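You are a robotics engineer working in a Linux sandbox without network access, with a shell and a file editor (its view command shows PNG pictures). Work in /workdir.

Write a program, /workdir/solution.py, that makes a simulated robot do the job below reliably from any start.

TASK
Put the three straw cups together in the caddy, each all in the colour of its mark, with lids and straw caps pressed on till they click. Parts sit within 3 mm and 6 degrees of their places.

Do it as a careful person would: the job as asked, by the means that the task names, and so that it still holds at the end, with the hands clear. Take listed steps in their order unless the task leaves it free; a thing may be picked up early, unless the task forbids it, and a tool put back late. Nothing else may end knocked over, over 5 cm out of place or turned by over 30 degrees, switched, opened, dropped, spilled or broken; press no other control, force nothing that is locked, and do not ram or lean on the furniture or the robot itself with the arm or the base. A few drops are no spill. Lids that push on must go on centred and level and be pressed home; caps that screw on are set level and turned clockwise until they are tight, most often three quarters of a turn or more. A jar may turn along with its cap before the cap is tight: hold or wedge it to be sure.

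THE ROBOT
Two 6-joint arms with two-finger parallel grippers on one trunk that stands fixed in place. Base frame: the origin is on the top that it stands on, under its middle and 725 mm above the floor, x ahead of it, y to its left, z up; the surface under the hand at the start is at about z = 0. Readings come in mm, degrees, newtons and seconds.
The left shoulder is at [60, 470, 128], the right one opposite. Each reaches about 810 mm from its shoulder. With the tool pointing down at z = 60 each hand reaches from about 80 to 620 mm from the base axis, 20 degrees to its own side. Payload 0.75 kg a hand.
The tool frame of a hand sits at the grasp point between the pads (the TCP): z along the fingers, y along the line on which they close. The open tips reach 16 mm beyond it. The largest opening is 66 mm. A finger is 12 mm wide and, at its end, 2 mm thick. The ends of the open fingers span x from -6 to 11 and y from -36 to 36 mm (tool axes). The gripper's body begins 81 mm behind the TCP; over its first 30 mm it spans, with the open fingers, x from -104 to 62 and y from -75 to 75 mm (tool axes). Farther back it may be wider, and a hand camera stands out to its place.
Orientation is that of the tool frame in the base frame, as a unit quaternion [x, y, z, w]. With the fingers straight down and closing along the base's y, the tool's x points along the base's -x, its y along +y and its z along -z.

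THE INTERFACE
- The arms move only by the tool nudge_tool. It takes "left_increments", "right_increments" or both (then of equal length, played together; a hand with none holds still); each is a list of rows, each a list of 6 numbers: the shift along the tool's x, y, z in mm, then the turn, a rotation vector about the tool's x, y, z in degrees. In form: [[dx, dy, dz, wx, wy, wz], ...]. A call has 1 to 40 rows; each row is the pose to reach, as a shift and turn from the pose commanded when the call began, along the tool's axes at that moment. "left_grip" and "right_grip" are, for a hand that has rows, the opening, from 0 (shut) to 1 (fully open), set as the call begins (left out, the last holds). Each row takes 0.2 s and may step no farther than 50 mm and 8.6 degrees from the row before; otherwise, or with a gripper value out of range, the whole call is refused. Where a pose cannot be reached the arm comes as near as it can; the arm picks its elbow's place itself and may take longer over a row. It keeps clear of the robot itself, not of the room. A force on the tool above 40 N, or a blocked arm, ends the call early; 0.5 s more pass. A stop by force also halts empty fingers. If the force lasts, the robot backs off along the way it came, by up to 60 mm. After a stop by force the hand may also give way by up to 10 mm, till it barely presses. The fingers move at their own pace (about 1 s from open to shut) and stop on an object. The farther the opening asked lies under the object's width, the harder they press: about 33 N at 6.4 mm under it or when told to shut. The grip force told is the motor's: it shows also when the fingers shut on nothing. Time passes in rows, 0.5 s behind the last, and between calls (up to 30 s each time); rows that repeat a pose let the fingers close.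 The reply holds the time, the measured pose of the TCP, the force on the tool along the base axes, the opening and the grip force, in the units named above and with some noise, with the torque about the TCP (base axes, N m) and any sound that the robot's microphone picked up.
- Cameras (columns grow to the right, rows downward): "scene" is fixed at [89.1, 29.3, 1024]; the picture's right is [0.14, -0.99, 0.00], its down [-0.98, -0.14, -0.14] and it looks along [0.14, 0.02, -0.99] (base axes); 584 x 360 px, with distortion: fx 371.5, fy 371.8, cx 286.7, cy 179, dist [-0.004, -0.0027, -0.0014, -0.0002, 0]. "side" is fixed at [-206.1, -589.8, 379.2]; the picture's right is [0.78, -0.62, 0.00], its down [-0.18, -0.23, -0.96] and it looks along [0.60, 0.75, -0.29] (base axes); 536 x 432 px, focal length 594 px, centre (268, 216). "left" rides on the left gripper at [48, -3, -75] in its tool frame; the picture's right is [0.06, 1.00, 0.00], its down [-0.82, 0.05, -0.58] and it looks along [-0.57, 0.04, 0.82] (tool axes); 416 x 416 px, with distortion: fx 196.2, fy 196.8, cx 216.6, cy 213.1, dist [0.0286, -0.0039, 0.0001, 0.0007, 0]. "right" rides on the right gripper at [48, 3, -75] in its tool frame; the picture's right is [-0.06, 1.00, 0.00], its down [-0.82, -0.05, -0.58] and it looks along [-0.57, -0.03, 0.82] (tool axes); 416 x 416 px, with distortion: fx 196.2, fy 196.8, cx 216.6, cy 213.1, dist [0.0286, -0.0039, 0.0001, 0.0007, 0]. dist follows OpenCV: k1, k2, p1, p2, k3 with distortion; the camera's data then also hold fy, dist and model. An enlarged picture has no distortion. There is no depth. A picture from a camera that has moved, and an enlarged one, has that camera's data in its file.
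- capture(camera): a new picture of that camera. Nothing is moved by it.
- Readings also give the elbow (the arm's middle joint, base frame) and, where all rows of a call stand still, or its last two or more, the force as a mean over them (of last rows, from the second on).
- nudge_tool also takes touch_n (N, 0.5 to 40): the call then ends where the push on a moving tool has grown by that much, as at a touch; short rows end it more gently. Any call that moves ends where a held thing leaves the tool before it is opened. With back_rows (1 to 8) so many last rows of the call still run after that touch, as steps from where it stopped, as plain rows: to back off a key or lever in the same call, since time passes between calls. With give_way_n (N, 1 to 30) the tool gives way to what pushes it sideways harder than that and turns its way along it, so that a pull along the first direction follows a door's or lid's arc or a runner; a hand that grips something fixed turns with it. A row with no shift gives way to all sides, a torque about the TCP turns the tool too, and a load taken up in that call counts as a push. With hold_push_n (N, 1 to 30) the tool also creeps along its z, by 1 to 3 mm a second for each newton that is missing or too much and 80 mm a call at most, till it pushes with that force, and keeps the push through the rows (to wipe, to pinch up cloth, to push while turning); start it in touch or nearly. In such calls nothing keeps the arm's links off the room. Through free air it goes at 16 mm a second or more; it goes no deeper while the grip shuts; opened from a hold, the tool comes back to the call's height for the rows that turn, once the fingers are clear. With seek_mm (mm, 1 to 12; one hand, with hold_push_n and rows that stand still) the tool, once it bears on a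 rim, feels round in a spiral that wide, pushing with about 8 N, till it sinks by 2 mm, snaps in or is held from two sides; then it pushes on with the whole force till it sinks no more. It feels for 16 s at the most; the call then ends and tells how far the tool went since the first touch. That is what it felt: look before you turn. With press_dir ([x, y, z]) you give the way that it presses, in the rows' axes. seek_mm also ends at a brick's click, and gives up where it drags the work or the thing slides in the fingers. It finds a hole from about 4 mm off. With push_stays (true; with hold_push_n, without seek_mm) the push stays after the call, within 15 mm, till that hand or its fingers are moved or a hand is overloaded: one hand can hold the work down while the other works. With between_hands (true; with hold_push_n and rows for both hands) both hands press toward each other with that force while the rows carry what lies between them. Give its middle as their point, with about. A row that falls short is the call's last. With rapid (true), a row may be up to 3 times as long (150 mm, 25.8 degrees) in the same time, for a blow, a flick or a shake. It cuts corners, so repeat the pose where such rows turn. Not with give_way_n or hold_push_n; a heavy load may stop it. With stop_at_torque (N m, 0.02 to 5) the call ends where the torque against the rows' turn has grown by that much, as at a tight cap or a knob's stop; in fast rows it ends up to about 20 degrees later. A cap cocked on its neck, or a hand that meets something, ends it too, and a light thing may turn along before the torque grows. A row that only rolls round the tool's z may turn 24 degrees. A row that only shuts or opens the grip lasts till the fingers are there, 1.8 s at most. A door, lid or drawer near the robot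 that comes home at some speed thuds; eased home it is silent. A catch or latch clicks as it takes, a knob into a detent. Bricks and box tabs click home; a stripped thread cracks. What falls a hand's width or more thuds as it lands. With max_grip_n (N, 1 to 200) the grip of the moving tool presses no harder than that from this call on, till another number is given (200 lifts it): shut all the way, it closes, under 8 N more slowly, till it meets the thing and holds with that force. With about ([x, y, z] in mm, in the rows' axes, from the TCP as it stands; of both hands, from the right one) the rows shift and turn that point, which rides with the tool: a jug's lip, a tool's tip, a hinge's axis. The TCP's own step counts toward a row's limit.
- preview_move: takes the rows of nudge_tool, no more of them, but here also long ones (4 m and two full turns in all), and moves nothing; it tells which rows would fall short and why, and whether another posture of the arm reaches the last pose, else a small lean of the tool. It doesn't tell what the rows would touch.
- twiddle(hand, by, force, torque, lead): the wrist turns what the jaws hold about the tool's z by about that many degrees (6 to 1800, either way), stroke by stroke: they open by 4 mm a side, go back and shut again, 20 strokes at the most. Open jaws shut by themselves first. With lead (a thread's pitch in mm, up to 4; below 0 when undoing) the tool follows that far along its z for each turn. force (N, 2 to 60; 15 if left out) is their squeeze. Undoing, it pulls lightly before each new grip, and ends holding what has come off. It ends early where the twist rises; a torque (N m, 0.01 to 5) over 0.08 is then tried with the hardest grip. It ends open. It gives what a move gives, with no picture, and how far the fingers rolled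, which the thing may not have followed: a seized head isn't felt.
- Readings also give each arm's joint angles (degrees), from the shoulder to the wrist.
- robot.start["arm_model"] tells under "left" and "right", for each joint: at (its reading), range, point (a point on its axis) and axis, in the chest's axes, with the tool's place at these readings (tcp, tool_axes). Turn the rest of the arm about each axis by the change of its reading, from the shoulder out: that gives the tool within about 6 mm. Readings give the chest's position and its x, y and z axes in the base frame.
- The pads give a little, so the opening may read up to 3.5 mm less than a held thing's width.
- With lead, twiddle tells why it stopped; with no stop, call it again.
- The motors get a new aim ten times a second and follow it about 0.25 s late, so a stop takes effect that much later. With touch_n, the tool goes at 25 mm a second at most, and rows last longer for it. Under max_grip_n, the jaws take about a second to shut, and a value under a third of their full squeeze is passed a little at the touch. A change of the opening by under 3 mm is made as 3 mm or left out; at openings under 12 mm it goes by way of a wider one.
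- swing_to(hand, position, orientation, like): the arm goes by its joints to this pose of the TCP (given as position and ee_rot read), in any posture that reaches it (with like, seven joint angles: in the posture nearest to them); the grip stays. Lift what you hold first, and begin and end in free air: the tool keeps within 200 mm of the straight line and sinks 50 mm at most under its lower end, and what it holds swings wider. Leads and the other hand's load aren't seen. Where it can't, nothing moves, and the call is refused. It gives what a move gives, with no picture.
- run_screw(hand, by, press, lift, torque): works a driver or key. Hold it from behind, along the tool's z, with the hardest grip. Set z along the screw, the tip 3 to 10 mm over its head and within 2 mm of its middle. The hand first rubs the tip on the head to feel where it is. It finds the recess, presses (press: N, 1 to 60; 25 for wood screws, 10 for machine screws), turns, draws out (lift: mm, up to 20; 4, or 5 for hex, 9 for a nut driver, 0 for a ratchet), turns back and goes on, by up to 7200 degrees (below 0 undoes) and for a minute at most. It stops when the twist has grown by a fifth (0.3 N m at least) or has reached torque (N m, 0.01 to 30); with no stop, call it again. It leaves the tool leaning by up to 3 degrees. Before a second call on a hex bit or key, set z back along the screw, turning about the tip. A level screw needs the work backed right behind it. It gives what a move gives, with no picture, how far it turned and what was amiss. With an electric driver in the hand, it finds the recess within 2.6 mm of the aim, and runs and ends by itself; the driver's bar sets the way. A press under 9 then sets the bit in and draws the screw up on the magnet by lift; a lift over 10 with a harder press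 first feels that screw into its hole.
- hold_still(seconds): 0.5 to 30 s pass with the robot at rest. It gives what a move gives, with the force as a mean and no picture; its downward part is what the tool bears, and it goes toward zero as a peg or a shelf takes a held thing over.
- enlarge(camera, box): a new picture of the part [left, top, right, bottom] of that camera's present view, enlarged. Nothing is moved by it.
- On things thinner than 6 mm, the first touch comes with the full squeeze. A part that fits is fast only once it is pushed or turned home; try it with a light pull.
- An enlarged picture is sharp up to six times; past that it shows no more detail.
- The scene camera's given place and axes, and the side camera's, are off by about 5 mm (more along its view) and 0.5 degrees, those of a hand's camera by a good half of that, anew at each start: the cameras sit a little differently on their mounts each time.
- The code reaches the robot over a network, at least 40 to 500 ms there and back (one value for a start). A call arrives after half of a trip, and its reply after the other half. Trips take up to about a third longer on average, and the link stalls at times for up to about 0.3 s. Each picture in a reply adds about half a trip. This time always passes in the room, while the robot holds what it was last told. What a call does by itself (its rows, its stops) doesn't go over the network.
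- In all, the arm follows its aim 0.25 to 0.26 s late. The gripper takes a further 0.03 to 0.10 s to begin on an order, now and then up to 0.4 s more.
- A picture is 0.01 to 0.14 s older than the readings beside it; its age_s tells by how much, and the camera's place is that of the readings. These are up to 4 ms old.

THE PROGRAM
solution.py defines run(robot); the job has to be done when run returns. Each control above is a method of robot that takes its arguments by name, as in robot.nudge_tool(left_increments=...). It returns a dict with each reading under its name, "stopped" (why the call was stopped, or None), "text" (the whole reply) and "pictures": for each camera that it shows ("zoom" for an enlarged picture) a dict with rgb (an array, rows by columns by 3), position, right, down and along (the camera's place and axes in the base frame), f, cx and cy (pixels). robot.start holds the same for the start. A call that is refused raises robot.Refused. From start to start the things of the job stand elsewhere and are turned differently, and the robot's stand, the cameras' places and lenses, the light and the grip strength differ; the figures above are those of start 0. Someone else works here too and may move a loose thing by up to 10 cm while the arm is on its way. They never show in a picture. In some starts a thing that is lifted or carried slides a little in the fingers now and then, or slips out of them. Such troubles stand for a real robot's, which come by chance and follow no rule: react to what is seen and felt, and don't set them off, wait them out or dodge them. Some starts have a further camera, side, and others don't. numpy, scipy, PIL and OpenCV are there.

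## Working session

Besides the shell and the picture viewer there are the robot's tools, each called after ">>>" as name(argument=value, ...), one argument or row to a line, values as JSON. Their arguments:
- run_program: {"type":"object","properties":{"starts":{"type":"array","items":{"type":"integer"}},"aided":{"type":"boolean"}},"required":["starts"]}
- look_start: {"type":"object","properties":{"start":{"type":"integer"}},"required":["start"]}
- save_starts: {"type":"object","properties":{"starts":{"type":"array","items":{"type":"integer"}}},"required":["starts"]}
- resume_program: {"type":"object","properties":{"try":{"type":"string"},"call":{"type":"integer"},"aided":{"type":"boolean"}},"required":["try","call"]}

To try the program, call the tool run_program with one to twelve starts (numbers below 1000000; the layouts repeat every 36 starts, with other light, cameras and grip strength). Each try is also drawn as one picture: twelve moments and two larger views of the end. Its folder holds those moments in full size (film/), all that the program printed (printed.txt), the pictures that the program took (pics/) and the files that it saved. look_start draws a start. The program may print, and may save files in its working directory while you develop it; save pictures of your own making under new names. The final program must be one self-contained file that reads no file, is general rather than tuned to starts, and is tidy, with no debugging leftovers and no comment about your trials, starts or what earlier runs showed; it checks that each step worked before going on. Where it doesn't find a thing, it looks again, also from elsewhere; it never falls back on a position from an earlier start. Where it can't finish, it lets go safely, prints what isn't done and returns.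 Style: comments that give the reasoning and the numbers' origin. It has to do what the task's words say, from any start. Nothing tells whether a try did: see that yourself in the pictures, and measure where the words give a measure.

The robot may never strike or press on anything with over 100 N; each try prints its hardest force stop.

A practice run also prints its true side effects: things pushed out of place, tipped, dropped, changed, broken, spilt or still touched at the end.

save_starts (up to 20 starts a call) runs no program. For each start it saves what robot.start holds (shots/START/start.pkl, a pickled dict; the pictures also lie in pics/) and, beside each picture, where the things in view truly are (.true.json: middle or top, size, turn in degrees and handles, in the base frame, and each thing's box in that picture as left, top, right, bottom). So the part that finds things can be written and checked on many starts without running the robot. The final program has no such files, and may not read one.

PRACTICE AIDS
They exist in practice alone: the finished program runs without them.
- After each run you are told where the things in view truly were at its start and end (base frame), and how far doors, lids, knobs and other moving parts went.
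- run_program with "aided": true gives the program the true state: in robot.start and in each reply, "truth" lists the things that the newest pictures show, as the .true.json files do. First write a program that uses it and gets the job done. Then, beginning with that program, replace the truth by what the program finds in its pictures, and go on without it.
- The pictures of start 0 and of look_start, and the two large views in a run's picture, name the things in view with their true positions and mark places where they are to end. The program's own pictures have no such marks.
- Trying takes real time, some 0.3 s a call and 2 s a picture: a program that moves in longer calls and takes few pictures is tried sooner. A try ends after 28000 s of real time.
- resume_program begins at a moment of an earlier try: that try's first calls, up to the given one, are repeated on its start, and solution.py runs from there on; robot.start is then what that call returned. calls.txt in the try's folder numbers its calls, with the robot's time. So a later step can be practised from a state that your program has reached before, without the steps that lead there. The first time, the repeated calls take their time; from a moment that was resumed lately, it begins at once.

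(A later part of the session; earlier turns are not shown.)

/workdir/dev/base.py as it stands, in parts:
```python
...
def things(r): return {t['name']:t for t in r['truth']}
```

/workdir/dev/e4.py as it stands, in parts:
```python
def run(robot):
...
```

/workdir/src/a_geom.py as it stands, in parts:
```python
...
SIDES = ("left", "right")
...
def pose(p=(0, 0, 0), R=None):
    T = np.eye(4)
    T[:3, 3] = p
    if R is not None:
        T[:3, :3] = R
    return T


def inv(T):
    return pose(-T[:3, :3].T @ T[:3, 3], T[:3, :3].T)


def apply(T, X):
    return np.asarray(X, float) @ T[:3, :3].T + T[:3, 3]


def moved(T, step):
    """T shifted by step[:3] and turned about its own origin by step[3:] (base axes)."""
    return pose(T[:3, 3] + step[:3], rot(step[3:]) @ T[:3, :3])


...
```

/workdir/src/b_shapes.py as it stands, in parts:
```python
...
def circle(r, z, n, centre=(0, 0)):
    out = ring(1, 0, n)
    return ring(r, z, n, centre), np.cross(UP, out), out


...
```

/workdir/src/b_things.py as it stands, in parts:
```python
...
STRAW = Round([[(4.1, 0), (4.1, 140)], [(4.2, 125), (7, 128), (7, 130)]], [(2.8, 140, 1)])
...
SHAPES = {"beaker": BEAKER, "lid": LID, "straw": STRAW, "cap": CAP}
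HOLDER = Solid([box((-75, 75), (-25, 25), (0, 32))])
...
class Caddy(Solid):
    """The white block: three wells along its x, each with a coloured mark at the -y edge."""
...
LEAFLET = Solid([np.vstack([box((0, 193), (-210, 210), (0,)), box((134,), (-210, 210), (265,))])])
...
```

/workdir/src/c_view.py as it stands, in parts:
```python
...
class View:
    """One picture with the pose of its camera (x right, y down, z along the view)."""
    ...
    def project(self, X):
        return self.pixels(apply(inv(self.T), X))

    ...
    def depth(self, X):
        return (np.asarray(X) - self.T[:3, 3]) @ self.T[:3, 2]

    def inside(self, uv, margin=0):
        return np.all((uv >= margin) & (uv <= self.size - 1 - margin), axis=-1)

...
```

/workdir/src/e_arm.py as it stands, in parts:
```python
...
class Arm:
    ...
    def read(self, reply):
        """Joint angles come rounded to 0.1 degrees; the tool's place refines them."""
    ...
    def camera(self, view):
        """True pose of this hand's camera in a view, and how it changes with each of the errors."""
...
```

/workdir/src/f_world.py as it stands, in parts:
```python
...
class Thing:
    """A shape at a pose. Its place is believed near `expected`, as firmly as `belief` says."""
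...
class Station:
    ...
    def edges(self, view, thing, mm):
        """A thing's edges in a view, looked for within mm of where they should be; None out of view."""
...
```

```bash
cd /workdir && cat src/f_world.py
```

```text
# ---------------------------------------------------------------- what stands where

def information(shift, turn, R=np.eye(3)):
    """Inverse covariance of a step from spreads in mm and degrees along the axes R."""
    A = np.kron(np.eye(2), R)
    return A @ np.diag(1 / np.r_[shift, np.array(turn) * DEG] ** 2) @ A.T


# What is left of a camera's error in one picture once all is calibrated.
VIEW_NOISE = {"scene": information([0.1] * 3, [0.01] * 3), "left": information([0.4] * 3, [0.1] * 3)}
VIEW_NOISE["right"] = VIEW_NOISE["left"]
SCENE_DOUBT = np.r_[[7.0] * 3, [0.6 * DEG] * 3]


class Thing:
    """A shape at a pose. Its place is believed near `expected`, as firmly as `belief` says."""

    def __init__(self, kind, colour, shape, T):
        self.kind, self.colour, self.shape = kind, colour, shape
        self.name = f"{colour} {kind}" if colour else kind
        self.done = False
        self.rest_at(T)

    def expect(self, T, belief):
        self.T, self.expected, self.belief = T, T, belief

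    def rest_at(self, T, spread=15.0):
        """On a level support only place and heading are open; a straw leans a little in its hole."""
        lean = 1.5 if self.kind == "straw" and T[2, 2] > 0.9 else 0.05
        turn = 0.05 if self.kind in SHAPES and T[2, 2] > 0.9 else 25
        self.expect(T, information([spread, spread, 0.1], [lean, lean, turn]))

    @property
    def middle(self):
        return apply(self.T, self.shape.middle)


def lying(kind, middle, yaw):
    """Pose of a round part on its side, with its top toward yaw."""
    shape = SHAPES[kind]
    slope = {"beaker": 3.15 / 85.5, "straw": 2.9 / 128, "cap": 0.0}[kind]
    axis = unit(heading(yaw) + slope * UP)
    foot = {"beaker": 26.0, "straw": 4.1, "cap": 8.5}[kind]
    return along(np.r_[middle[:2] - axis[:2] * shape.length / 2, foot], axis)


class Station:
    """The robot, its cameras and the things found so far."""

    def __init__(self, robot):
        self.robot = robot
        self.arms = {side: Arm(self, side) for side in SIDES}
        self.scene_error = np.zeros(6)
        self.things = {}
        self.fixtures = [(MAST, pose())] + [(PLINTH, pose(a.shoulder * [1, 1, 0])) for a in self.arms.values()]
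        self.sounds = []
        self.lenses = {name: View(robot.start["pictures"][name], name) for name in ("scene",) + SIDES}
        self.mounts = {side: inv(arm.chain.forward(arm.q)) @ self.lenses[side].given
                       for side, arm in self.arms.items()}

    def call(self, name, **arguments):
        reply = getattr(self.robot, name)(**arguments)
        if "left_position" in reply:
            for arm in self.arms.values():
                arm.read(reply)
            self.sounds += [text for text in reply["text"].splitlines() if "click" in text]
        return reply

    def other(self, arm):
        return self.arms["left" if arm.side == "right" else "right"]

    # ---- pictures

    def camera(self, view):
        """Calibrated pose of a view's camera, and its change with all 42 calibration values."""
        A = np.zeros((6, 42))
        if view.camera == "scene":
            A[:, :6] = np.eye(6)
            return moved(view.given, self.scene_error), A
        first = 6 + 18 * SIDES.index(view.camera)
        T, A[:, first:first + 18] = self.arms[view.camera].camera(view)
        return T, A

    def lens(self, camera, q=None):
        """The camera's whole view as it would be now, or at q, without taking a picture."""
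        view = self.lenses[camera]
        if camera != "scene":
            view.q = self.arms[camera].q if q is None else q
            view.given = self.arms[camera].chain.forward(view.q) @ self.mounts[camera]
        view.T = self.camera(view)[0]
        return view

    def look(self, camera, points=None, border=12.0):
        """A new picture: the whole view, or enlarged to the points and border mm around them."""
        lens = self.lens(camera)
        if points is None:
            picture = self.call("capture", camera=camera)["pictures"][camera]
        else:
            depth = np.maximum(lens.depth(points), 30)
            uv, pad = lens.project(points), (border * lens.f[0] / depth)[:, None]
            low, high = np.maximum((uv - pad).min(0), 0), np.minimum((uv + pad).max(0), lens.size)
            half = np.minimum(lens.size * max(((high - low) / lens.size).max(), 1 / 6), lens.size) / 2
            middle = np.clip((low + high) / 2, half, lens.size - half)
            corners = [int(round(v)) for v in np.r_[middle - half, middle + half]]
            picture = self.call("enlarge", camera=camera, box=corners)["pictures"]["zoom"]
        view = View(picture, camera, None if points is None else lens.wood)
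        if points is None:
            lens.wood = view.wood
        view.q = self.arms[camera].q if camera != "scene" else None
        view.offset = np.zeros(6)
        view.T = self.camera(view)[0]
        view.arms = {side: (arm.q, arm.width) for side, arm in self.arms.items()}
        return view

    def blockers(self, view, thing):
        """What may hide part of a thing in a view."""
        found = [(t.shape, t.T, t.colour) for t in self.things.values() if t.name != thing.name]
        found += [(shape, T, None) for shape, T in self.fixtures]
        for side, (q, width) in view.arms.items():
            bodies = self.arms[side].bodies(q, width - 1.5)
            found += [(shape, T, None) for shape, T in (bodies[:2] if side == view.camera else bodies)]

        def cone(shape, T):
            ray = apply(T, shape.middle) - view.T[:3, 3]
            return unit(ray), np.arcsin(shape.radius / np.linalg.norm(ray)) if shape.radius < np.linalg.norm(ray) else np.pi

        ray, angle = cone(thing.shape, thing.T)
        cones = [cone(shape, T) for shape, T, _ in found]
        return [b for b, (r, a) in zip(found, cones) if np.arccos(np.clip(r @ ray, -1, 1)) < a + angle]

    def edges(self, view, thing, mm):
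        """A thing's edges in a view, looked for within mm of where they should be; None out of view."""
        depth = view.depth(thing.middle)
        if depth < 20 or not view.inside(view.project(thing.middle), -thing.shape.radius * view.f[0] / depth):
            return None
        reach = float(np.clip(mm * view.f[0] / depth, 2, 70))
        edges = Edges(view, thing.shape, thing.T, thing.colour, reach, self.blockers(view, thing))
        edges.reach, edges.thing, edges.tolerance = reach, thing, 0.8 + 0.35 * view.f[0] / depth
        return edges

    # ---- fitting

    def fit(self, things, views, reaches=(4, 2, 1), calibrate=False, noise=None):
        """Least squares over the things' poses, each picture's own error and, if asked, the calibration.

        Returns for each thing how many samples of its outline lie on an edge, and how many should.
        """
        n = 42 + 6 * (len(things) + len(views))
        slots = {id(x): slice(42 + 6 * k, 48 + 6 * k) for k, x in enumerate(list(things) + list(views))}
        doubt = np.r_[SCENE_DOUBT, ARM_DOUBT, ARM_DOUBT]
        for mm in reaches:
            sightings = [e for e in (self.edges(v, t, mm) for v in views for t in things) if e]
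            for _ in range(3):
                H, pull = np.zeros((n, n)), np.zeros(n)
                H[:42, :42] = np.diag(1 / doubt ** 2)
                pull[:42] = -calibrate * np.r_[self.scene_error, self.arms["left"].errors, self.arms["right"].errors] / doubt ** 2
                for thing in things:
                    s = slots[id(thing)]
                    H[s, s], pull[s] = thing.belief, thing.belief @ gap(thing.T, thing.expected)
                chains = {}
                for view in views:
                    s = slots[id(view)]
                    H[s, s] = VIEW_NOISE[view.camera] if noise is None else noise
                    pull[s] = -H[s, s] @ view.offset
                    chains[id(view)] = np.zeros((6, n))
                    chains[id(view)][:, s] = np.eye(6)
                    if calibrate:
                        chains[id(view)][:, :42] = self.camera(view)[1]
                for e in sightings:
                    h, g = e.normal_form(e.view.T, e.thing.T, max(e.reach / 2, 1.0))
                    A = -carried_to(e.view.T, e.thing.T) @ chains[id(e.view)]
                    A[:, slots[id(e.thing)]] += np.eye(6)
                    H += A.T @ h @ A
                    pull += A.T @ g
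                step = np.linalg.solve(H, pull)
                self.scene_error += step[:6]
                for k, side in enumerate(SIDES):
                    self.arms[side].errors += step[6 + 18 * k:24 + 18 * k]
                for thing in things:
                    thing.T = moved(thing.T, step[slots[id(thing)]])
                for view in views:
                    view.offset = view.offset + step[slots[id(view)]]
                    view.T = moved(self.camera(view)[0], view.offset)
        covariance = np.linalg.inv(H)
        counts = np.zeros((len(things), 2))
        for e in sightings:
            counts[things.index(e.thing)] += e.support(e.view.T, e.thing.T, e.tolerance), e.expected
        for thing, (seen, expected) in zip(things, counts):
            thing.seen, thing.match = seen, seen / (expected + 4)
            thing.covariance = covariance[slots[id(thing)], slots[id(thing)]]
        self.covariance = covariance[:42, :42]

    def fit_alone(self, thing, views, reaches):
        """Fits one thing with the cameras taken as they are."""
        for mm in reaches:
            sightings = [e for e in (self.edges(v, thing, mm) for v in views) if e]
            for _ in range(3):
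                H, pull = thing.belief.copy(), thing.belief @ gap(thing.T, thing.expected)
                for e in sightings:
                    h, g = e.normal_form(e.view.T, thing.T, max(e.reach / 2, 1.0))
                    H, pull = H + h, pull + g
                thing.T = moved(thing.T, np.linalg.solve(H, pull))
        thing.seen = sum(e.support(e.view.T, thing.T, e.tolerance) for e in sightings)
        thing.match = thing.seen / (sum(e.expected for e in sightings) + 8)
        return thing

    # ---- finding

    @staticmethod
    def blobs(view, colour):
        """The pixels of each patch of a colour."""
        mask = (view.map(colour) > 0.5).astype(np.uint8)
        count, labels, stats, _ = cv2.connectedComponentsWithStats(mask)
        for k in range(1, count):
            x, y, w, h, area = stats[k]
            if area >= 10:
                rows, columns = np.nonzero(labels[y:y + h, x:x + w] == k)
                yield np.c_[columns + x, rows + y].astype(float)

    def find_caddy(self, view):
        """Three marks of different colours in a row at the wells' pitch, on a white block."""
        marks = []
        for colour in COLOURS:
            spots = [(view.on_level(b.mean(0), CADDY_TOP), len(b)) for b in self.blobs(view, colour)]
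            marks.append([p for p, area in spots if on_table(p)
                          and 200 < area * (view.depth(p) / view.f[0]) ** 2 < 2500])
        best = None
        for order in ((0, 1, 2), (1, 0, 2), (0, 2, 1)):
            for a, b, c in itertools.product(*(marks[k] for k in order)):
                if abs(np.linalg.norm(c - a) - 2 * WELL_PITCH) > 25 or np.linalg.norm(a + c - 2 * b) > 25:
                    continue
                for way in (1, -1):
                    R = rot(UP * np.arctan2(*(way * (c - a))[1::-1]))
                    caddy = Thing("caddy", None, Caddy([COLOURS[k] for k in order[::way]]),
                                  pose((a + b + c) / 3 - R @ [0, MARK_Y, CADDY_TOP], R))
                    caddy.expect(caddy.T, information([15, 15, 12], [1, 1, 10]))
                    self.fit_alone(caddy, [view], (10, 6, 3))
                    if caddy.match > 0.5 and (best is None or caddy.match > best.match):
                        best = caddy
        return best

    def guesses(self, view, kind, colour):
        """Poses in which a part would explain one of the patches of its colour."""
        shape = SHAPES[kind]
        least, most = {"beaker": (1000, 9000), "lid": (700, 5000), "cap": (90, 800), "straw": (50, 2200)}[kind]
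        for blob in self.blobs(view, colour):
            height = {"beaker": 44, "lid": 11, "cap": 8.5, "straw": 90}[kind]
            p = view.on_level(blob.mean(0), height)
            if not on_table(p) or not least < len(blob) * (view.depth(p) / view.f[0]) ** 2 < most:
                continue
            if kind == "cap":
                yield from (lying(kind, p, yaw) for yaw in np.arange(0, 360, 45) * DEG)
            elif kind == "straw":
                # Of an upright thing, the top shows farthest from the point below the camera.
                tops = view.on_level(blob, STRAW_IN_HOLDER + shape.length - 6)
                far = np.linalg.norm((tops - view.T[:3, 3])[:, :2], axis=1)
                yield pose(np.r_[tops[far > far.max() - 11].mean(0)[:2], STRAW_IN_HOLDER])
            else:
                yield pose(p * [1, 1, 0])

    def find(self, kind, colour, views, near=None):
        """The best account of a part in these views, or None. Pictures on the leaflets fail
        because their outlines do not fit the part from more than one side."""
        tried, best = [], None
        for view in views:
            for T in self.guesses(view, kind, colour):
                if near is not None and np.linalg.norm(apply(T, SHAPES[kind].middle)[:2] - near[:2]) > 170:
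                    continue
                if any(np.linalg.norm(T[:3, 3] - t[:3, 3]) < 5 and T[:3, 2] @ t[:3, 2] > 0.9 for t in tried):
                    continue
                part = self.fit_alone(Thing(kind, colour, SHAPES[kind], T), [view], (6, 3, 1.5))
                if part.match < 0.45 or self.overlaps(part):
                    continue
                tried += [T, part.T]
                self.fit_alone(part, views, (2.5, 1.2))
                if part.match > 0.5 and (best is None or part.match > best.match):
                    best = part
        return best

    def overlaps(self, part):
        others = [(t.shape, t.T) for t in self.things.values() if t.name != part.name] + self.fixtures
        return any(shape.distance(apply(inv(T), part.middle)) < 0 for shape, T in others)

    def find_leaflets(self, views):
        """Leaning sheets: paper all over their face, and bare wood before and beside their foot."""
        face = np.array([[134 * u, y, 265 * u] for u in (0.02, 0.05, 0.2, 0.4, 0.6)
                         for y in np.linspace(-203, 203, 15)])
        around = np.array([[-8.0, y, 0] for y in np.linspace(-203, 203, 15)]
                          + [[134 * u, y, 265 * u] for u in np.linspace(0.02, 0.3, 6) for y in (-218, 218)])
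        papers = [cv2.blur(ramp(v.hsv[..., 1], v.wood[1] - 0.1, v.wood[1] - 0.18) * ramp(v.hsv[..., 2], 0.25, 0.4)
                           * ramp(v.hsv[..., 1], 0.02, 0.05), (3, 3)) for v in views]

        def scores(places):
            c, s = np.cos(places[:, 2:]), np.sin(places[:, 2:])
            means = []
            for X in (face, around):
                X = np.stack([places[:, :1] + c * X[:, 0] - s * X[:, 1], places[:, 1:2] + s * X[:, 0] + c * X[:, 1],
                              0 * c + X[:, 2]], -1)
                total, count = np.zeros(X.shape[:2]), np.zeros(X.shape[:2])
                for view, paper in zip(views, papers):
                    uv = view.project(X)
                    shown = view.inside(uv) & (view.depth(X) > 50) & (view.sample(view.hsv[..., 2], uv) > 0.25)
                    total, count = total + view.sample(paper, uv) * shown, count + shown
                means.append((total / np.maximum(count, 1)).sum(1) / ((count > 0).sum(1) + 3))
            return means[0] - means[1]

        grid = box(np.arange(380, 700, 14), np.arange(-750, 500, 25), np.array([-16, -8, 0, 8, 16]) * DEG)
        values, found = scores(grid), []
        while values.max() > 0.45 and len(found) < 2:
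            fine = grid[np.argmax(values)] + box(range(-12, 13, 3), range(-24, 25, 6), np.arange(-6, 7, 1.5) * DEG)
            x, y, yaw = fine[np.argmax(scores(fine))]
            found.append((LEAFLET, pose([x, y, 0], rot(UP * yaw))))
            values[np.abs(grid[:, 1] - y) < 400] = 0
        return found

    def align(self, view, things, span):
        """First guess for an uncalibrated hand: the turn about the fingertips, within span degrees,
        that lays the known things on their colours."""
        marks = {colour: [] for colour in COLOURS + ("white",)}
        for t in things:
            if t.kind == "caddy":
                for x, colour in zip((-WELL_PITCH, 0, WELL_PITCH), t.shape.marks):
                    marks[colour].append(apply(t.T, ring(7, CADDY_TOP, 12, (x, MARK_Y))))
                marks["white"].append(apply(t.T, box((-118, -41, 41, 118), (-42, -20, 5, 25, 42), (CADDY_TOP,))))
            elif t.kind == "lid":
                marks[t.colour].append(apply(t.T, ring(21, 12, 8)))
            elif t.kind == "beaker":
                marks[t.colour].append(apply(t.T, np.vstack([ring(18, 20, 4), ring(20, 75, 4)])))
        turns = box(*[np.linspace(-span, span, 11) * DEG] * 3)
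        R, tip = Rotation.from_rotvec(turns).as_matrix(), self.arms[view.camera].pose_at(view.q)[:3, 3]
        score = -np.sum(turns ** 2, axis=1) / (span * DEG) ** 2
        for colour, points in marks.items():
            uv = view.project(np.einsum("ni,kij->knj", np.vstack(points) - tip, R) + tip)
            score += (view.sample(cv2.GaussianBlur(view.map(colour), (0, 0), 2), uv) * view.inside(uv)).sum(1)
        best = R[np.argmax(score)]
        turned = pose(tip - best @ tip, best) @ view.T
        view.offset, view.T = gap(self.camera(view)[0], turned), turned


def on_table(p):
    """Within the arms' common reach on the table."""
    return -20 < p[0] < 680 and abs(p[1]) < 580
```

```bash
cd /workdir && cat src/g_plan.py src/h_survey.py dev/dbg.py dev/e4.py dev/mont.py dev/lib.py
```

```text
# ---------------------------------------------------------------- clearances and paths

CLUTTER = 40.0      # other things on the table (a slate with food) are lower than this


def skin(shape):
    """Points all over a shape, close enough that no part of the hand slips between them."""
    if not hasattr(shape, "skin"):
        spacing = 5.0 if shape.radius < 80 else 8.0 if shape.radius < 140 else 18.0
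        points = []
        for cloud in shape.clouds:
            for a, b, c in cloud[ConvexHull(cloud).simplices]:
                n = int(max(np.linalg.norm(b - a), np.linalg.norm(c - a), np.linalg.norm(c - b)) / spacing) + 2
                u, v = np.triu_indices(n + 1)
                points.append(a + np.outer(u / n, b - a) + np.outer(1 - v / n, c - a))
        points = np.vstack(points)
        shape.skin = points[np.unique(np.round(points / spacing), axis=0, return_index=True)[1]]
    return shape.skin


class Room:
    """Everything that one arm has to keep clear of, as points."""

    def __init__(self, station, arm, without=(), other_arm=True):
        self.arm = arm
        bodies = [(t.shape, t.T) for t in station.things.values() if t not in without and t is not arm.held]
        bodies += station.fixtures + (station.other(arm).bodies() if other_arm else [])
        self.points = np.vstack([apply(T, skin(shape)) for shape, T in bodies])
        self.tree = cKDTree(self.points)

    def distance(self, shape, T, far=40.0):
        near = self.tree.query_ball_point(apply(T, shape.middle), shape.radius + far)
        if not near:
            return far
        X = apply(inv(T), self.points[near])
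        low, high = np.vstack(shape.clouds).min(0), np.vstack(shape.clouds).max(0)
        X = X[np.all((X > low - far) & (X < high + far), axis=1)]
        return min(far, shape.distance(X).min()) if len(X) else far

    def clearance(self, q, width, carrying=False):
        """The least distance of the hand and forearm (and of what it holds) from anything.
        The fingers may come close to the table; the rest stays above the clutter."""
        bodies = self.arm.bodies(q, width)[:4]
        lowest = [apply(T, np.vstack(shape.clouds))[:, 2].min() for shape, T in bodies]
        least = min(lowest[2] - CLUTTER, lowest[3] - CLUTTER, 40.0)
        if carrying:
            least = min(least, lowest[0], lowest[1])
            if self.arm.held:
                bodies.append((self.arm.held.shape, bodies[2][1] @ self.arm.in_hand))
                least = min(least, apply(bodies[-1][1], np.vstack(bodies[-1][0].clouds))[:, 2].min())
        for shape, T in bodies:
            if least > -5:
                least = min(least, self.distance(shape, T))
        return least

    def route(self, goal, width):
        """Joint places from here to goal: direct, or with the shoulder raised to pass over things."""
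        arm, start = self.arm, self.arm.q
        ends = self.clearance(start, width, True), self.clearance(goal, width, True)
        lift = np.array([0, -1, 0, 0, 0, 0]) * DEG
        fold = np.array([0, -1, 0.6, 0, 0, 0]) * DEG
        options = [[start, goal]]
        for k in (8, 16, 26, 38):
            options += [[start, (start + goal) / 2 + k * lift, goal], [start, start + k * lift, goal + k * lift, goal],
                        [start, start + k * fold, goal + k * fold, goal]]
        best = None
        for corners in options:
            if min(arm.chain.margin(q) for q in corners[1:]) < 0.5:
                continue
            path = []
            for a, b in zip(corners, corners[1:]):
                swept = max(np.abs(b - a) @ [650, 650, 450, 250, 250, 120] / 45, np.abs(b - a).max() / (7 * DEG))
                n = int(swept) + 2
                path += [a + (b - a) * (k + 1) / n for k in range(n)]
            # A swinging arm strays by a centimetre or two, so 28 mm are wanted except near the ends.
            spare = np.inf
            for k, q in enumerate(path):
                wanted = min(28, ends[0] - 2 + 3 * k, ends[1] - 2 + 3 * (len(path) - 1 - k))
                spare = min(spare, self.clearance(q, width, True) - wanted)
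                if best is not None and spare < best[0]:
                    break
            if spare >= 0:
                return path
            if best is None or spare > best[0]:
                best = spare, path
        if best is None or best[0] < -12:
            raise Trouble(f"no free way for the {arm.side} arm")
        return best[1]


# ---------------------------------------------------------------- survey

LOOSE_VIEW = information([12] * 3, [5] * 3)     # a picture from a hand that is not calibrated yet


class Survey(Station):
    """Finds the things and calibrates arms and cameras on them."""

    def travel(self, arm, q, **options):
        if np.abs(q - arm.q).max() > 0.3 * DEG:
            arm.follow(Room(self, arm).route(q, arm.width), **options)
        self.carry(arm)

    def carry(self, arm):
        if arm.held:
            arm.held.T = arm.pose @ arm.in_hand

    def park(self, arm):
        """Beside the work and well above it, out of the scene camera's way."""
        side = np.sign(arm.shoulder[1])
        self.travel(arm, arm.solve(pose(arm.shoulder + [230, 50 * side, 190], tool_axes(-12 * DEG * side))), rest=0)

    def scene_tiles(self):
        """The work area in overlapping enlarged pictures of about 1 mm a pixel."""
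        lens = self.lens("scene")
        uv = lens.project(box(np.linspace(30, 590, 8), np.linspace(-430, 490, 12), (0, 90)))
        uv = np.clip(uv, 0, lens.size)
        low, high, size = uv.min(0), uv.max(0), lens.size / 2.6
        counts = np.ceil((high - low - 0.25 * size) / (0.75 * size)).astype(int)
        views = []
        for middle in itertools.product(*(np.linspace(a + s / 2, b - s / 2, n)
                                          for a, b, s, n in zip(low, high, size, counts))):
            if np.all(np.abs(uv - middle) < 0.4 * size, axis=1).sum() > 2:
                corners = lens.on_level(np.array([middle - size / 2, middle + size / 2]), 0)
                views.append(self.look("scene", corners, 0))
        return views

    def viewpoints(self, arm, target, count):
        """Postures that show the target above the fingers and differ as much as they can, so that
        the errors of the single joints can be told apart."""
        room, found = Room(self, arm), []
        toward = np.arctan2(*(target - arm.shoulder)[1::-1])
        for yaw, pitch, lean, reach, off in itertools.product(
                range(-150, 151, 25), (-15, 10, 35, 55), (-25, 0, 25), (170, 260), (-20, 20)):
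            R = tool_axes(toward + yaw * DEG, pitch * DEG, lean * DEG)
            sight = R @ rot([off * DEG, 0, 0]) @ rot([0, -12 * DEG, 0]) @ UP
            T = pose(target - sight * (reach + 60) - R @ self.mounts[arm.side][:3, 3], R)
            q = arm.solve(T, 12)
            if q is not None and T[2, 3] > 130 and room.clearance(q, FULL_OPENING, True) > 35:
                found.append(q)
        if not found:
            return []
        spread = np.array(found) * [3, 2, 2, 1.5, 1.5, 0.6]
        chosen = [int(np.argmin(np.linalg.norm(spread - np.median(spread, axis=0), axis=1)))]
        while len(chosen) < min(count, len(found)):
            chosen.append(int(np.argmax(np.linalg.norm(spread[:, None] - spread[chosen], axis=2).min(1))))
        tour = [chosen.pop(0)]
        while chosen:
            tour.append(chosen.pop(int(np.argmin(np.abs(np.array(found)[chosen] - found[tour[-1]]).sum(1)))))
        return [found[k] for k in tour]

    def missing(self):
        return [(kind, colour) for kind in SHAPES for colour in COLOURS if f"{colour} {kind}" not in self.things]

    def search(self, views):
        for kind, colour in self.missing():
            part = self.find(kind, colour, views)
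            if part:
                part.rest_at(part.T)
                self.things[part.name] = part
        self.place_holder()

    def place_holder(self):
        """The holder lies under the row of straws."""
        feet = [t.T[:2, 3] for t in self.things.values() if t.kind == "straw"]
        if len(feet) == 3:
            middle = np.mean(feet, axis=0)
            row = np.linalg.svd(feet - middle)[2][0]
            self.things["holder"] = Thing("holder", None, HOLDER,
                                          pose(np.r_[middle, 0], rot(UP * np.arctan2(row[1], row[0]))))

    def landmarks(self):
        return [t for t in self.things.values() if t.kind != "holder"]

    def survey(self):
        for arm in self.arms.values():
            arm.glide(shifted(arm.pose, UP * max(0, 270 - arm.pose[2, 3])), 30, rest=0)
            self.park(arm)
        whole = self.look("scene")
        tiles = self.scene_tiles()
        found = [c for c in map(self.find_caddy, tiles + [whole]) if c]
        if not found:
            raise Trouble("the caddy was not found")
        caddy = self.things["caddy"] = max(found, key=lambda c: c.seen)
        caddy.rest_at(pose(caddy.T[:3, 3] * [1, 1, 0], rot(UP * np.arctan2(caddy.T[1, 0], caddy.T[0, 0]))))
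        self.fit([caddy], tiles, (6, 3, 1.5), calibrate=True)
        leaflets = self.find_leaflets([whole])
        self.fixtures += leaflets
        self.search(tiles)
        views = list(tiles)
        for arm in self.arms.values():
            for k, q in enumerate(self.viewpoints(arm, caddy.middle, 8)):
                self.travel(arm, q, rest=3)
                view = self.look(arm.side)
                self.align(view, self.landmarks(), 7 if k < 2 else 3)
                marks = self.landmarks()
                kept = [(t.T, t.expected, t.belief) for t in marks]
                for t in marks:
                    t.expect(t.T, information([0.5] * 3, [0.1] * 3))
                self.fit(marks, [view], (10, 5, 2.5), noise=LOOSE_VIEW)
                good = caddy.match > 0.5
                DBG('view', arm.side, k, round(caddy.match, 2), view.offset[:3], view.offset[3:] / DEG)
                for t, (T, expected, belief) in zip(marks, kept):
                    t.T, t.expected, t.belief = T, expected, belief
                if good:
                    views.append(view)
                    if k in (0, 1, 3):
                        self.fit(marks, views, (2,), calibrate=True)
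            self.park(arm)
        self.fit(self.landmarks(), views, (2,), calibrate=True)
        self.fixtures = self.fixtures[:len(self.fixtures) - len(leaflets)]
        self.fixtures += self.find_leaflets([whole] + views[len(tiles):])
        for t in self.landmarks():
            if t.match < 0.5:
                del self.things[t.name]
        self.search(views)
        self.fit(self.landmarks(), views, (1.5, 1), calibrate=True)
        self.place_holder()
        return views

import pickle, time
np.set_printoptions(precision=2,suppress=True,linewidth=200)
def DBG(*a): print(*a,flush=True)
LOG=[]
_look=Station.look
def _look2(self,camera,points=None,border=12.0):
    v=_look(self,camera,points,border); LOG.append(v); v.number=len(LOG)-1
    v.things={n:t.T.copy() for n,t in self.things.items()}
    return v
Station.look=_look2
_call=Station.call
def _call2(self,name,**kw):
    r=_call(self,name,**kw); self.last=r
    if 't' in r: self.t=r['t']
    if r.get('truth'):
        self.truth=getattr(self,'truth',{}); self.truth.update({t['name'].replace('beaker lid','lid').replace('straw cap','cap').replace('cup caddy','caddy').replace('straw holder','holder'):t for t in r['truth']})
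    if 'left_position' in r:
        extra=[l for l in r['text'].splitlines() if not l.startswith(('left_','right_','chest','t:','left joints','right joints'))]
        if extra: DBG('   >>',r.get('t'),name,extra)
    return r
Station.call=_call2
def dump(st,name='log.pkl'):
    out=[]
    for v in LOG:
        d={k:x for k,x in v.__dict__.items() if k not in('rgb','hsv','maps')}; d['rgb8']=(v.rgb*255+.5).astype(np.uint8); out.append(d)
    pickle.dump(dict(views=out,start=st.robot.start,scene=st.scene_error,errors={h:a.errors for h,a in st.arms.items()},things={n:(t.kind,t.colour,t.T,getattr(t.shape,'marks',None)) for n,t in st.things.items()},fix=[T for s,T in st.fixtures[3:]],truth=getattr(st,'truth',None)),open(name,'wb'))
def compare(st):
    for n,t in st.things.items():
        tr=getattr(st,'truth',{}).get(n)
        s=f'{n:14s} {t.middle} match {getattr(t,"match",0):.2f} seen {getattr(t,"seen",0):.0f}'
        if tr:
            s+=f' err {t.middle-tr["centre"]}'
            if t.kind=='cap': s+=f' yaw err {wrapped(np.arctan2(t.T[1,2],t.T[0,2])-tr["yaw"]*DEG)/DEG:.0f}'
        DBG(s)
    DBG('leaflets',[(T[:2,3].round(),round(np.arctan2(T[1,0],T[0,0])/DEG)) for s,T in st.fixtures[3:]], getattr(st,'truth',{}).get('straw cup leaflet'))
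    for h,a in st.arms.items(): DBG(h,a.errors[:6]/DEG,a.errors[6:9],a.errors[9:12]/DEG,a.errors[12:15],a.errors[15:]/DEG)
    DBG('scene',st.scene_error[:3],st.scene_error[3:]/DEG)
def run(robot):
    st=Survey(robot); t0=time.process_time()
    try:
        views=st.survey()
        DBG('cpu',time.process_time()-t0,'t',st.t,'missing',st.missing())
        compare(st)
        DBG('offsets',np.array([v.offset for v in views if v.camera!='scene']).std(0)/np.r_[1,1,1,DEG,DEG,DEG])
    finally: dump(st)
import sys, cv2, numpy as np
def mont(files,out,cols=3,h=None,label=True):
    ims=[cv2.imread(f) for f in files]
    if h: ims=[cv2.resize(i,(int(i.shape[1]*h/i.shape[0]),h),interpolation=cv2.INTER_AREA if h<i.shape[0] else cv2.INTER_CUBIC) for i in ims]
    H=max(i.shape[0] for i in ims);W=max(i.shape[1] for i in ims)
    rows=(len(ims)+cols-1)//cols
    g=np.zeros((rows*H,cols*W,3),np.uint8)
    for k,(i,f) in enumerate(zip(ims,files)):
        if label: cv2.putText(i,f.split('/')[-1][:-4],(3,14),0,0.5,(0,0,255),1)
        g[k//cols*H:k//cols*H+i.shape[0],k%cols*W:k%cols*W+i.shape[1]]=i
    cv2.imwrite(out,g)
if __name__=='__main__':
    out=sys.argv[1];cols=int(sys.argv[2]);h=int(sys.argv[3])
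    mont(sys.argv[4:],out,cols,h or None)
import pickle, json, glob, sys
for f in ['src/a_geom.py','src/b_shapes.py','dev/shapes0.py','src/c_view.py','src/d_chain.py']: exec(open('/workdir/'+f).read())
np.set_printoptions(precision=2,suppress=True,linewidth=200)
def truth_objs(truth):
    O={}
    for t in truth:
        n=t['name']; c=np.array(t['centre'],float); w=n.split()
        if n=='cup caddy': O[n]=[CADDY,pose(c-[0,0,16],rot(UP*t['yaw']*DEG)),None]
        elif w[0] in COLOURS:
            if n.endswith('beaker'): O[n]=[BEAKER,pose(c-[0,0,44]),w[0]]
            elif n.endswith('lid'): O[n]=[LID,pose([c[0],c[1],0]),w[0]]
            elif n.endswith('straw'): O[n]=[STRAW,pose(c-[0,0,70]),w[0]]
            elif n.endswith('cap'):
                a=heading(t['yaw']*DEG); O[n]=[CAP,along(np.r_[c[:2],8.5]-10*a,a),w[0]]
    return O
def draw(view,objs,k=2,reach=None,blockers=()):
    im=cv2.resize((view.rgb*255).astype(np.uint8)[...,::-1],None,fx=k,fy=k,interpolation=cv2.INTER_CUBIC).copy()
    for sh,T,c in objs:
        eye=apply(inv(T),view.T[:3,3])
        for name,ol,(X,t,o) in sh.edges(eye,c):
            W=apply(T,X)
            for uv,z in zip(view.project(W),view.depth(W)):
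                if z>10 and np.abs(uv).max()<3000: cv2.circle(im,tuple(np.round(((uv+.5)*k-.5)*8).astype(int)),8,(0,0,255) if name!='dark' else (255,255,0),-1,cv2.LINE_AA,3)
    return im
def grid(ims,cols,out='/workdir/dev/m.png'):
    H=max(i.shape[0] for i in ims);W=max(i.shape[1] for i in ims)
    g=np.zeros(((len(ims)+cols-1)//cols*H,cols*W,3),np.uint8)
    for k,i in enumerate(ims): g[k//cols*H:k//cols*H+i.shape[0],k%cols*W:k%cols*W+i.shape[1]]=i
    cv2.imwrite(out,g)
```

```bash
cd /workdir && ls runs/007_start9 runs/007_start9/pics | head -70; cat runs/007_start9/printed.txt | tail -50; cat shots/9/pics/000_scene.true.json | head -c 1500; ls shots/9 shots/9/pics
```

```text
runs/007_start9:
calls.txt
film
film.png
log.pkl
pics
printed.txt
solution.py

runs/007_start9/pics:
000_left.json
000_left.png
000_right.json
000_right.png
000_scene.json
000_scene.png
000_side.json
000_side.png
008_scene.json
008_scene.png
009_zoom.json
009_zoom.png
010_zoom.json
010_zoom.png
011_zoom.json
011_zoom.png
012_zoom.json
012_zoom.png
013_zoom.json
013_zoom.png
014_zoom.json
014_zoom.png
015_zoom.json
015_zoom.png
016_zoom.json
016_zoom.png
017_zoom.json
017_zoom.png
018_zoom.json
018_zoom.png
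019_zoom.json
019_zoom.png
020_zoom.json
020_zoom.png
023_left.json
023_left.png
026_left.json
026_left.png
030_left.json
030_left.png
034_left.json
034_left.png
037_left.json
037_left.png
041_left.json
041_left.png
044_left.json
044_left.png
048_left.json
048_left.png
054_right.json
054_right.png
057_right.json
057_right.png
060_right.json
060_right.png
062_right.json
062_right.png
065_right.json
065_right.png
view left 0 0.95 [7.06 0.59 4.03] [-2.75  3.39  4.25]
view left 1 0.88 [ 3.09 -2.14  3.37] [ 0.32 -0.12  0.14]
view left 2 0.79 [-2.09  3.06 -0.82] [-0.45  0.53 -0.97]
view left 3 0.91 [-2.89 -2.04  0.87] [-0.73 -0.55 -0.47]
view left 4 0.9 [ 1.76 -0.96  0.28] [-0.07  0.04 -0.2 ]
view left 5 0.92 [ 3.1   1.62 -0.7 ] [-0.55  0.19  0.08]
view left 6 0.95 [-0.19 -0.29  0.39] [-0.02 -0.08 -0.13]
view left 7 0.86 [-0.84  1.74 -1.53] [-0.45  0.1   0.18]
view right 0 0.9 [8.92 3.21 1.41] [-0.73  0.67 -0.79]
view right 1 0.86 [-0.55 -3.87  1.64] [ 0.62 -1.18 -0.65]
view right 2 0.87 [3.55 3.52 1.16] [-0.77  0.53  0.1 ]
view right 3 0.91 [1.33 1.78 0.73] [-0.4   0.37 -0.08]
view right 4 0.89 [-0.48 -0.69  0.44] [-0.07  0.05 -0.2 ]
view right 5 0.69 [-7.47  0.77  1.55] [-0.03  0.45 -1.27]
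view right 6 0.86 [-0.71 -0.65  0.15] [ 0.21 -0.11 -0.24]
view right 7 0.93 [0.55 0.05 0.53] [0.16 0.03 0.01]
cpu 22.008774536 t 191.6 missing [('straw', 'green'), ('straw', 'purple')]
caddy          [400.7   84.67  16.11] match 0.92 seen 3249 err [ 0.7  -2.33  0.11]
green beaker   [260.36 210.41  43.62] match 0.86 seen 763 err [ 0.36 -1.59 -0.38]
purple beaker  [362.89 295.61  43.74] match 0.87 seen 608 err [ 1.89 -1.39 -0.26]
yellow beaker  [ 61.03 104.53  43.82] match 0.91 seen 564 err [-0.97 -1.47 -0.18]
green lid      [227.01 -11.94  10.42] match 0.74 seen 716 err [ 0.01 -1.94 -0.58]
purple lid     [186.64  80.71  10.5 ] match 0.76 seen 739 err [-0.36 -1.29 -0.5 ]
yellow lid     [166.08 339.87  10.5 ] match 0.74 seen 385 err [ 1.08 -0.13 -0.5 ]
green cap      [ 168.44 -109.33    8.45] match 0.87 seen 486 err [-1.56 -2.33 -0.55] yaw err -1
purple cap     [459.91 -93.93   8.43] match 0.66 seen 720 err [ 0.91 -2.93 -0.57] yaw err -6
yellow cap     [253.34 -94.55   8.52] match 0.75 seen 528 err [-0.66 -3.55 -0.48] yaw err 0
yellow straw   [ 397.81 -186.01   75.13] match 0.55 seen 380 err [-0.19 -8.01  0.13]
leaflets [] {'name': 'straw cup leaflet', 'centre': [573.0, 152.0, 133.0], 'size': [420.0, 193.0, 265.0], 'yaw': -90.0, 'tilt': 0, 'foot_top_z': [0.0, 265.0]}
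left [-1.01  0.25 -0.25  3.82 -0.04  1.95] [1.09 1.09 0.56] [-0.25 -0.08  0.09] [-1.36  1.1  -3.61] [ 0.02 -0.07 -0.1 ]
right [ 0.19 -0.24 -0.41 -1.08  1.3   2.01] [ 1.91 -1.01  0.23] [-0.36  0.1   0.02] [-0.42  0.98  2.38] [0.17 0.08 0.17]
scene [-1.52 -1.6   7.44] [ 0.19  0.44 -0.58]
offsets [0.22 0.14 0.22 0.05 0.04 0.05]
{"time_s": 0.0, "things": [{"name": "cup caddy", "centre": [400.0, 87.0, 16.0], "size": [250.0, 98.0, 32.0], "yaw": -95.0, "tilt": 0, "foot_top_z": [0.0, 32.0], "box": [259, 70, 349, 153]}, {"name": "green beaker", "centre": [260.0, 212.0, 44.0], "size": [60.0, 58.0, 88.0], "yaw": 87.0, "tilt": 0, "foot_top_z": [0.0, 88.0], "box": [208, 110, 241, 150]}, {"name": "green straw", "centre": [448.0, -189.0, 75.0], "size": [14.0, 14.0, 140.0], "yaw": -8.0, "tilt": 0, "foot_top_z": [5.0, 145.0], "box": [433, 181, 456, 199]}, {"name": "purple beaker", "centre": [361.0, 297.0, 44.0], "size": [60.0, 58.0, 88.0], "yaw": 74.0, "tilt": 0, "foot_top_z": [0.0, 88.0], "box": [214, 50, 245, 92]}, {"name": "purple straw", "centre": [349.0, -175.0, 75.0], "size": [14.0, 14.0, 140.0], "yaw": -8.0, "tilt": 0, "foot_top_z": [5.0, 145.0], "box": [404, 216, 415, 225]}, {"name": "yellow beaker", "centre": [62.0, 106.0, 44.0], "size": [60.0, 58.0, 88.0], "yaw": -163.0, "tilt": 0, "foot_top_z": [0.0, 88.0], "box": [174, 220, 211, 253]}, {"name": "yellow straw", "centre": [398.0, -182.0, 75.0], "size": [14.0, 14.0, 140.0], "yaw": -8.0, "tilt": 0, "foot_top_z": [5.0, 145.0], "box": [415, 199, 436, 215]}, {"name": "green beaker lid", "centre": [227.0, -10.0, 11.0], "size": [60.0, 60.0, 21.0], "yaw": -62.0, "tilt": 0, "foot_top_z": [0.0, 21.0], "box": [281, 204, 310, 234]}, {"name": "green straw cap", "centre": [170.0, -107.0, 9.0], "size": [17.0, 17.0, 20.0], "yaw": -40.0, "tilt":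 90, "foot_top_z": [0.0, shots/9:
pics
start.pkl

shots/9/pics:
000_left.json
000_left.png
000_left.true.json
000_right.json
000_right.png
000_right.true.json
000_scene.json
000_scene.png
000_scene.true.json
000_side.json
000_side.png
000_side.true.json
```

View /workdir/runs/007_start9/film.png

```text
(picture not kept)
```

```bash
cd /workdir && cat > dev/off.py <<'EOF'
import pickle, json, glob, sys, time
def DBG(*a): print(*a)
for f in sorted(glob.glob('/workdir/src/*.py')): exec(compile(open(f).read(),f,'exec'))
np.set_printoptions(precision=2,suppress=True,linewidth=200)
class Fake:
    def __init__(s,start): s.start=start
def load(run,cls=None,things=True):
    d=pickle.load(open(glob.glob(f'/workdir/runs/{run}*/log.pkl')[0] if not run.endswith('.pkl') else run,'rb'))
    st=(cls or Survey)(Fake(d['start']))
    st.scene_error=d['scene']
    for h in SIDES: st.arms[h].errors=d['errors'][h]
    if things:
        for n,(kind,colour,T,marks) in d['things'].items():
            sh=Caddy(marks) if kind=='caddy' else HOLDER if kind=='holder' else SHAPES[kind]
            st.things[n]=Thing(kind,colour,sh,T)
    st.fixtures+=[(LEAFLET,T) for T in d['fix']]
    views=[]
    for x in d['views']:
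        v=View.__new__(View); v.__dict__.update(x); v.rgb=x['rgb8'].astype(np.float32)/255
        v.hsv=cv2.cvtColor(cv2.GaussianBlur(v.rgb,(0,0),0.8),cv2.COLOR_RGB2HSV); v.maps={}
        v.T=moved(st.camera(v)[0],v.offset)
        views.append(v)
    st.truth=d['truth']; st.d=d
    return st,views
def draw(view,objs,k=2,crop=None):
    im=cv2.resize((view.rgb*255).astype(np.uint8)[...,::-1],None,fx=k,fy=k,interpolation=cv2.INTER_CUBIC).copy()
    for o in objs:
        sh,T,c=(o.shape,o.T,o.colour) if isinstance(o,Thing) else o
        eye=apply(inv(T),view.T[:3,3])
        if hasattr(sh,'edges'): E=[(n,X) for n,ol,(X,t,_) in sh.edges(eye,c)]
        else: E=[('dark',np.vstack(sh.clouds))]
        for name,X in E:
            W=apply(T,X)
            for uv,z in zip(view.project(W),view.depth(W)):
                if z>10 and np.abs(uv).max()<3000: cv2.circle(im,tuple(np.round(((uv+.5)*k-.5)*8).astype(int)),8,(0,0,255) if name!='dark' else (255,255,0),-1,cv2.LINE_AA,3)
    if crop is not None:
        p,r=crop; c=((view.project(p)+.5)*k).astype(int); r=int(r*k*view.f[0]/view.depth(p))
        im=cv2.getRectSubPix(im,(2*r,2*r),(float(c[0]),float(c[1])))
    cv2.putText(im,f'{getattr(view,"number","")} {view.camera}',(3,14),0,0.5,(255,0,0),1)
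    return im
def grid(ims,cols,out='/workdir/dev/m.png',h=None):
    if h: ims=[cv2.resize(i,(int(i.shape[1]*h/i.shape[0]),h),interpolation=cv2.INTER_AREA if h<i.shape[0] else cv2.INTER_CUBIC) for i in ims]
    H=max(i.shape[0] for i in ims);W=max(i.shape[1] for i in ims)
    g=np.zeros(((len(ims)+cols-1)//cols*H,cols*W,3),np.uint8)
    for k,i in enumerate(ims): g[k//cols*H:k//cols*H+i.shape[0],k%cols*W:k%cols*W+i.shape[1]]=i
    cv2.imwrite(out,g)
EOF
cat > dev/t10.py <<'EOF'
exec(open('/workdir/dev/off.py').read())
st,views=load('007')
ims=[]
P={'green':[448,-189],'purple':[349,-175],'yellow':[398,-182]}
objs=[(STRAW,pose([p[0],p[1]-3,5]),c) for c,p in P.items()]
for v in views:
    uv=v.project(np.array([398,-182,70.]))
    if v.inside(uv,10) and v.depth([398,-182,70.])>50:
        ims.append(draw(v,objs,3,(np.array([398,-182,70.]),110)))
        ims.append(draw(v,[],3,(np.array([398,-182,70.]),110)))
print(len(ims))
grid(ims[:12],4,h=450)
EOF
python3 dev/t10.py
```

```text
20
```

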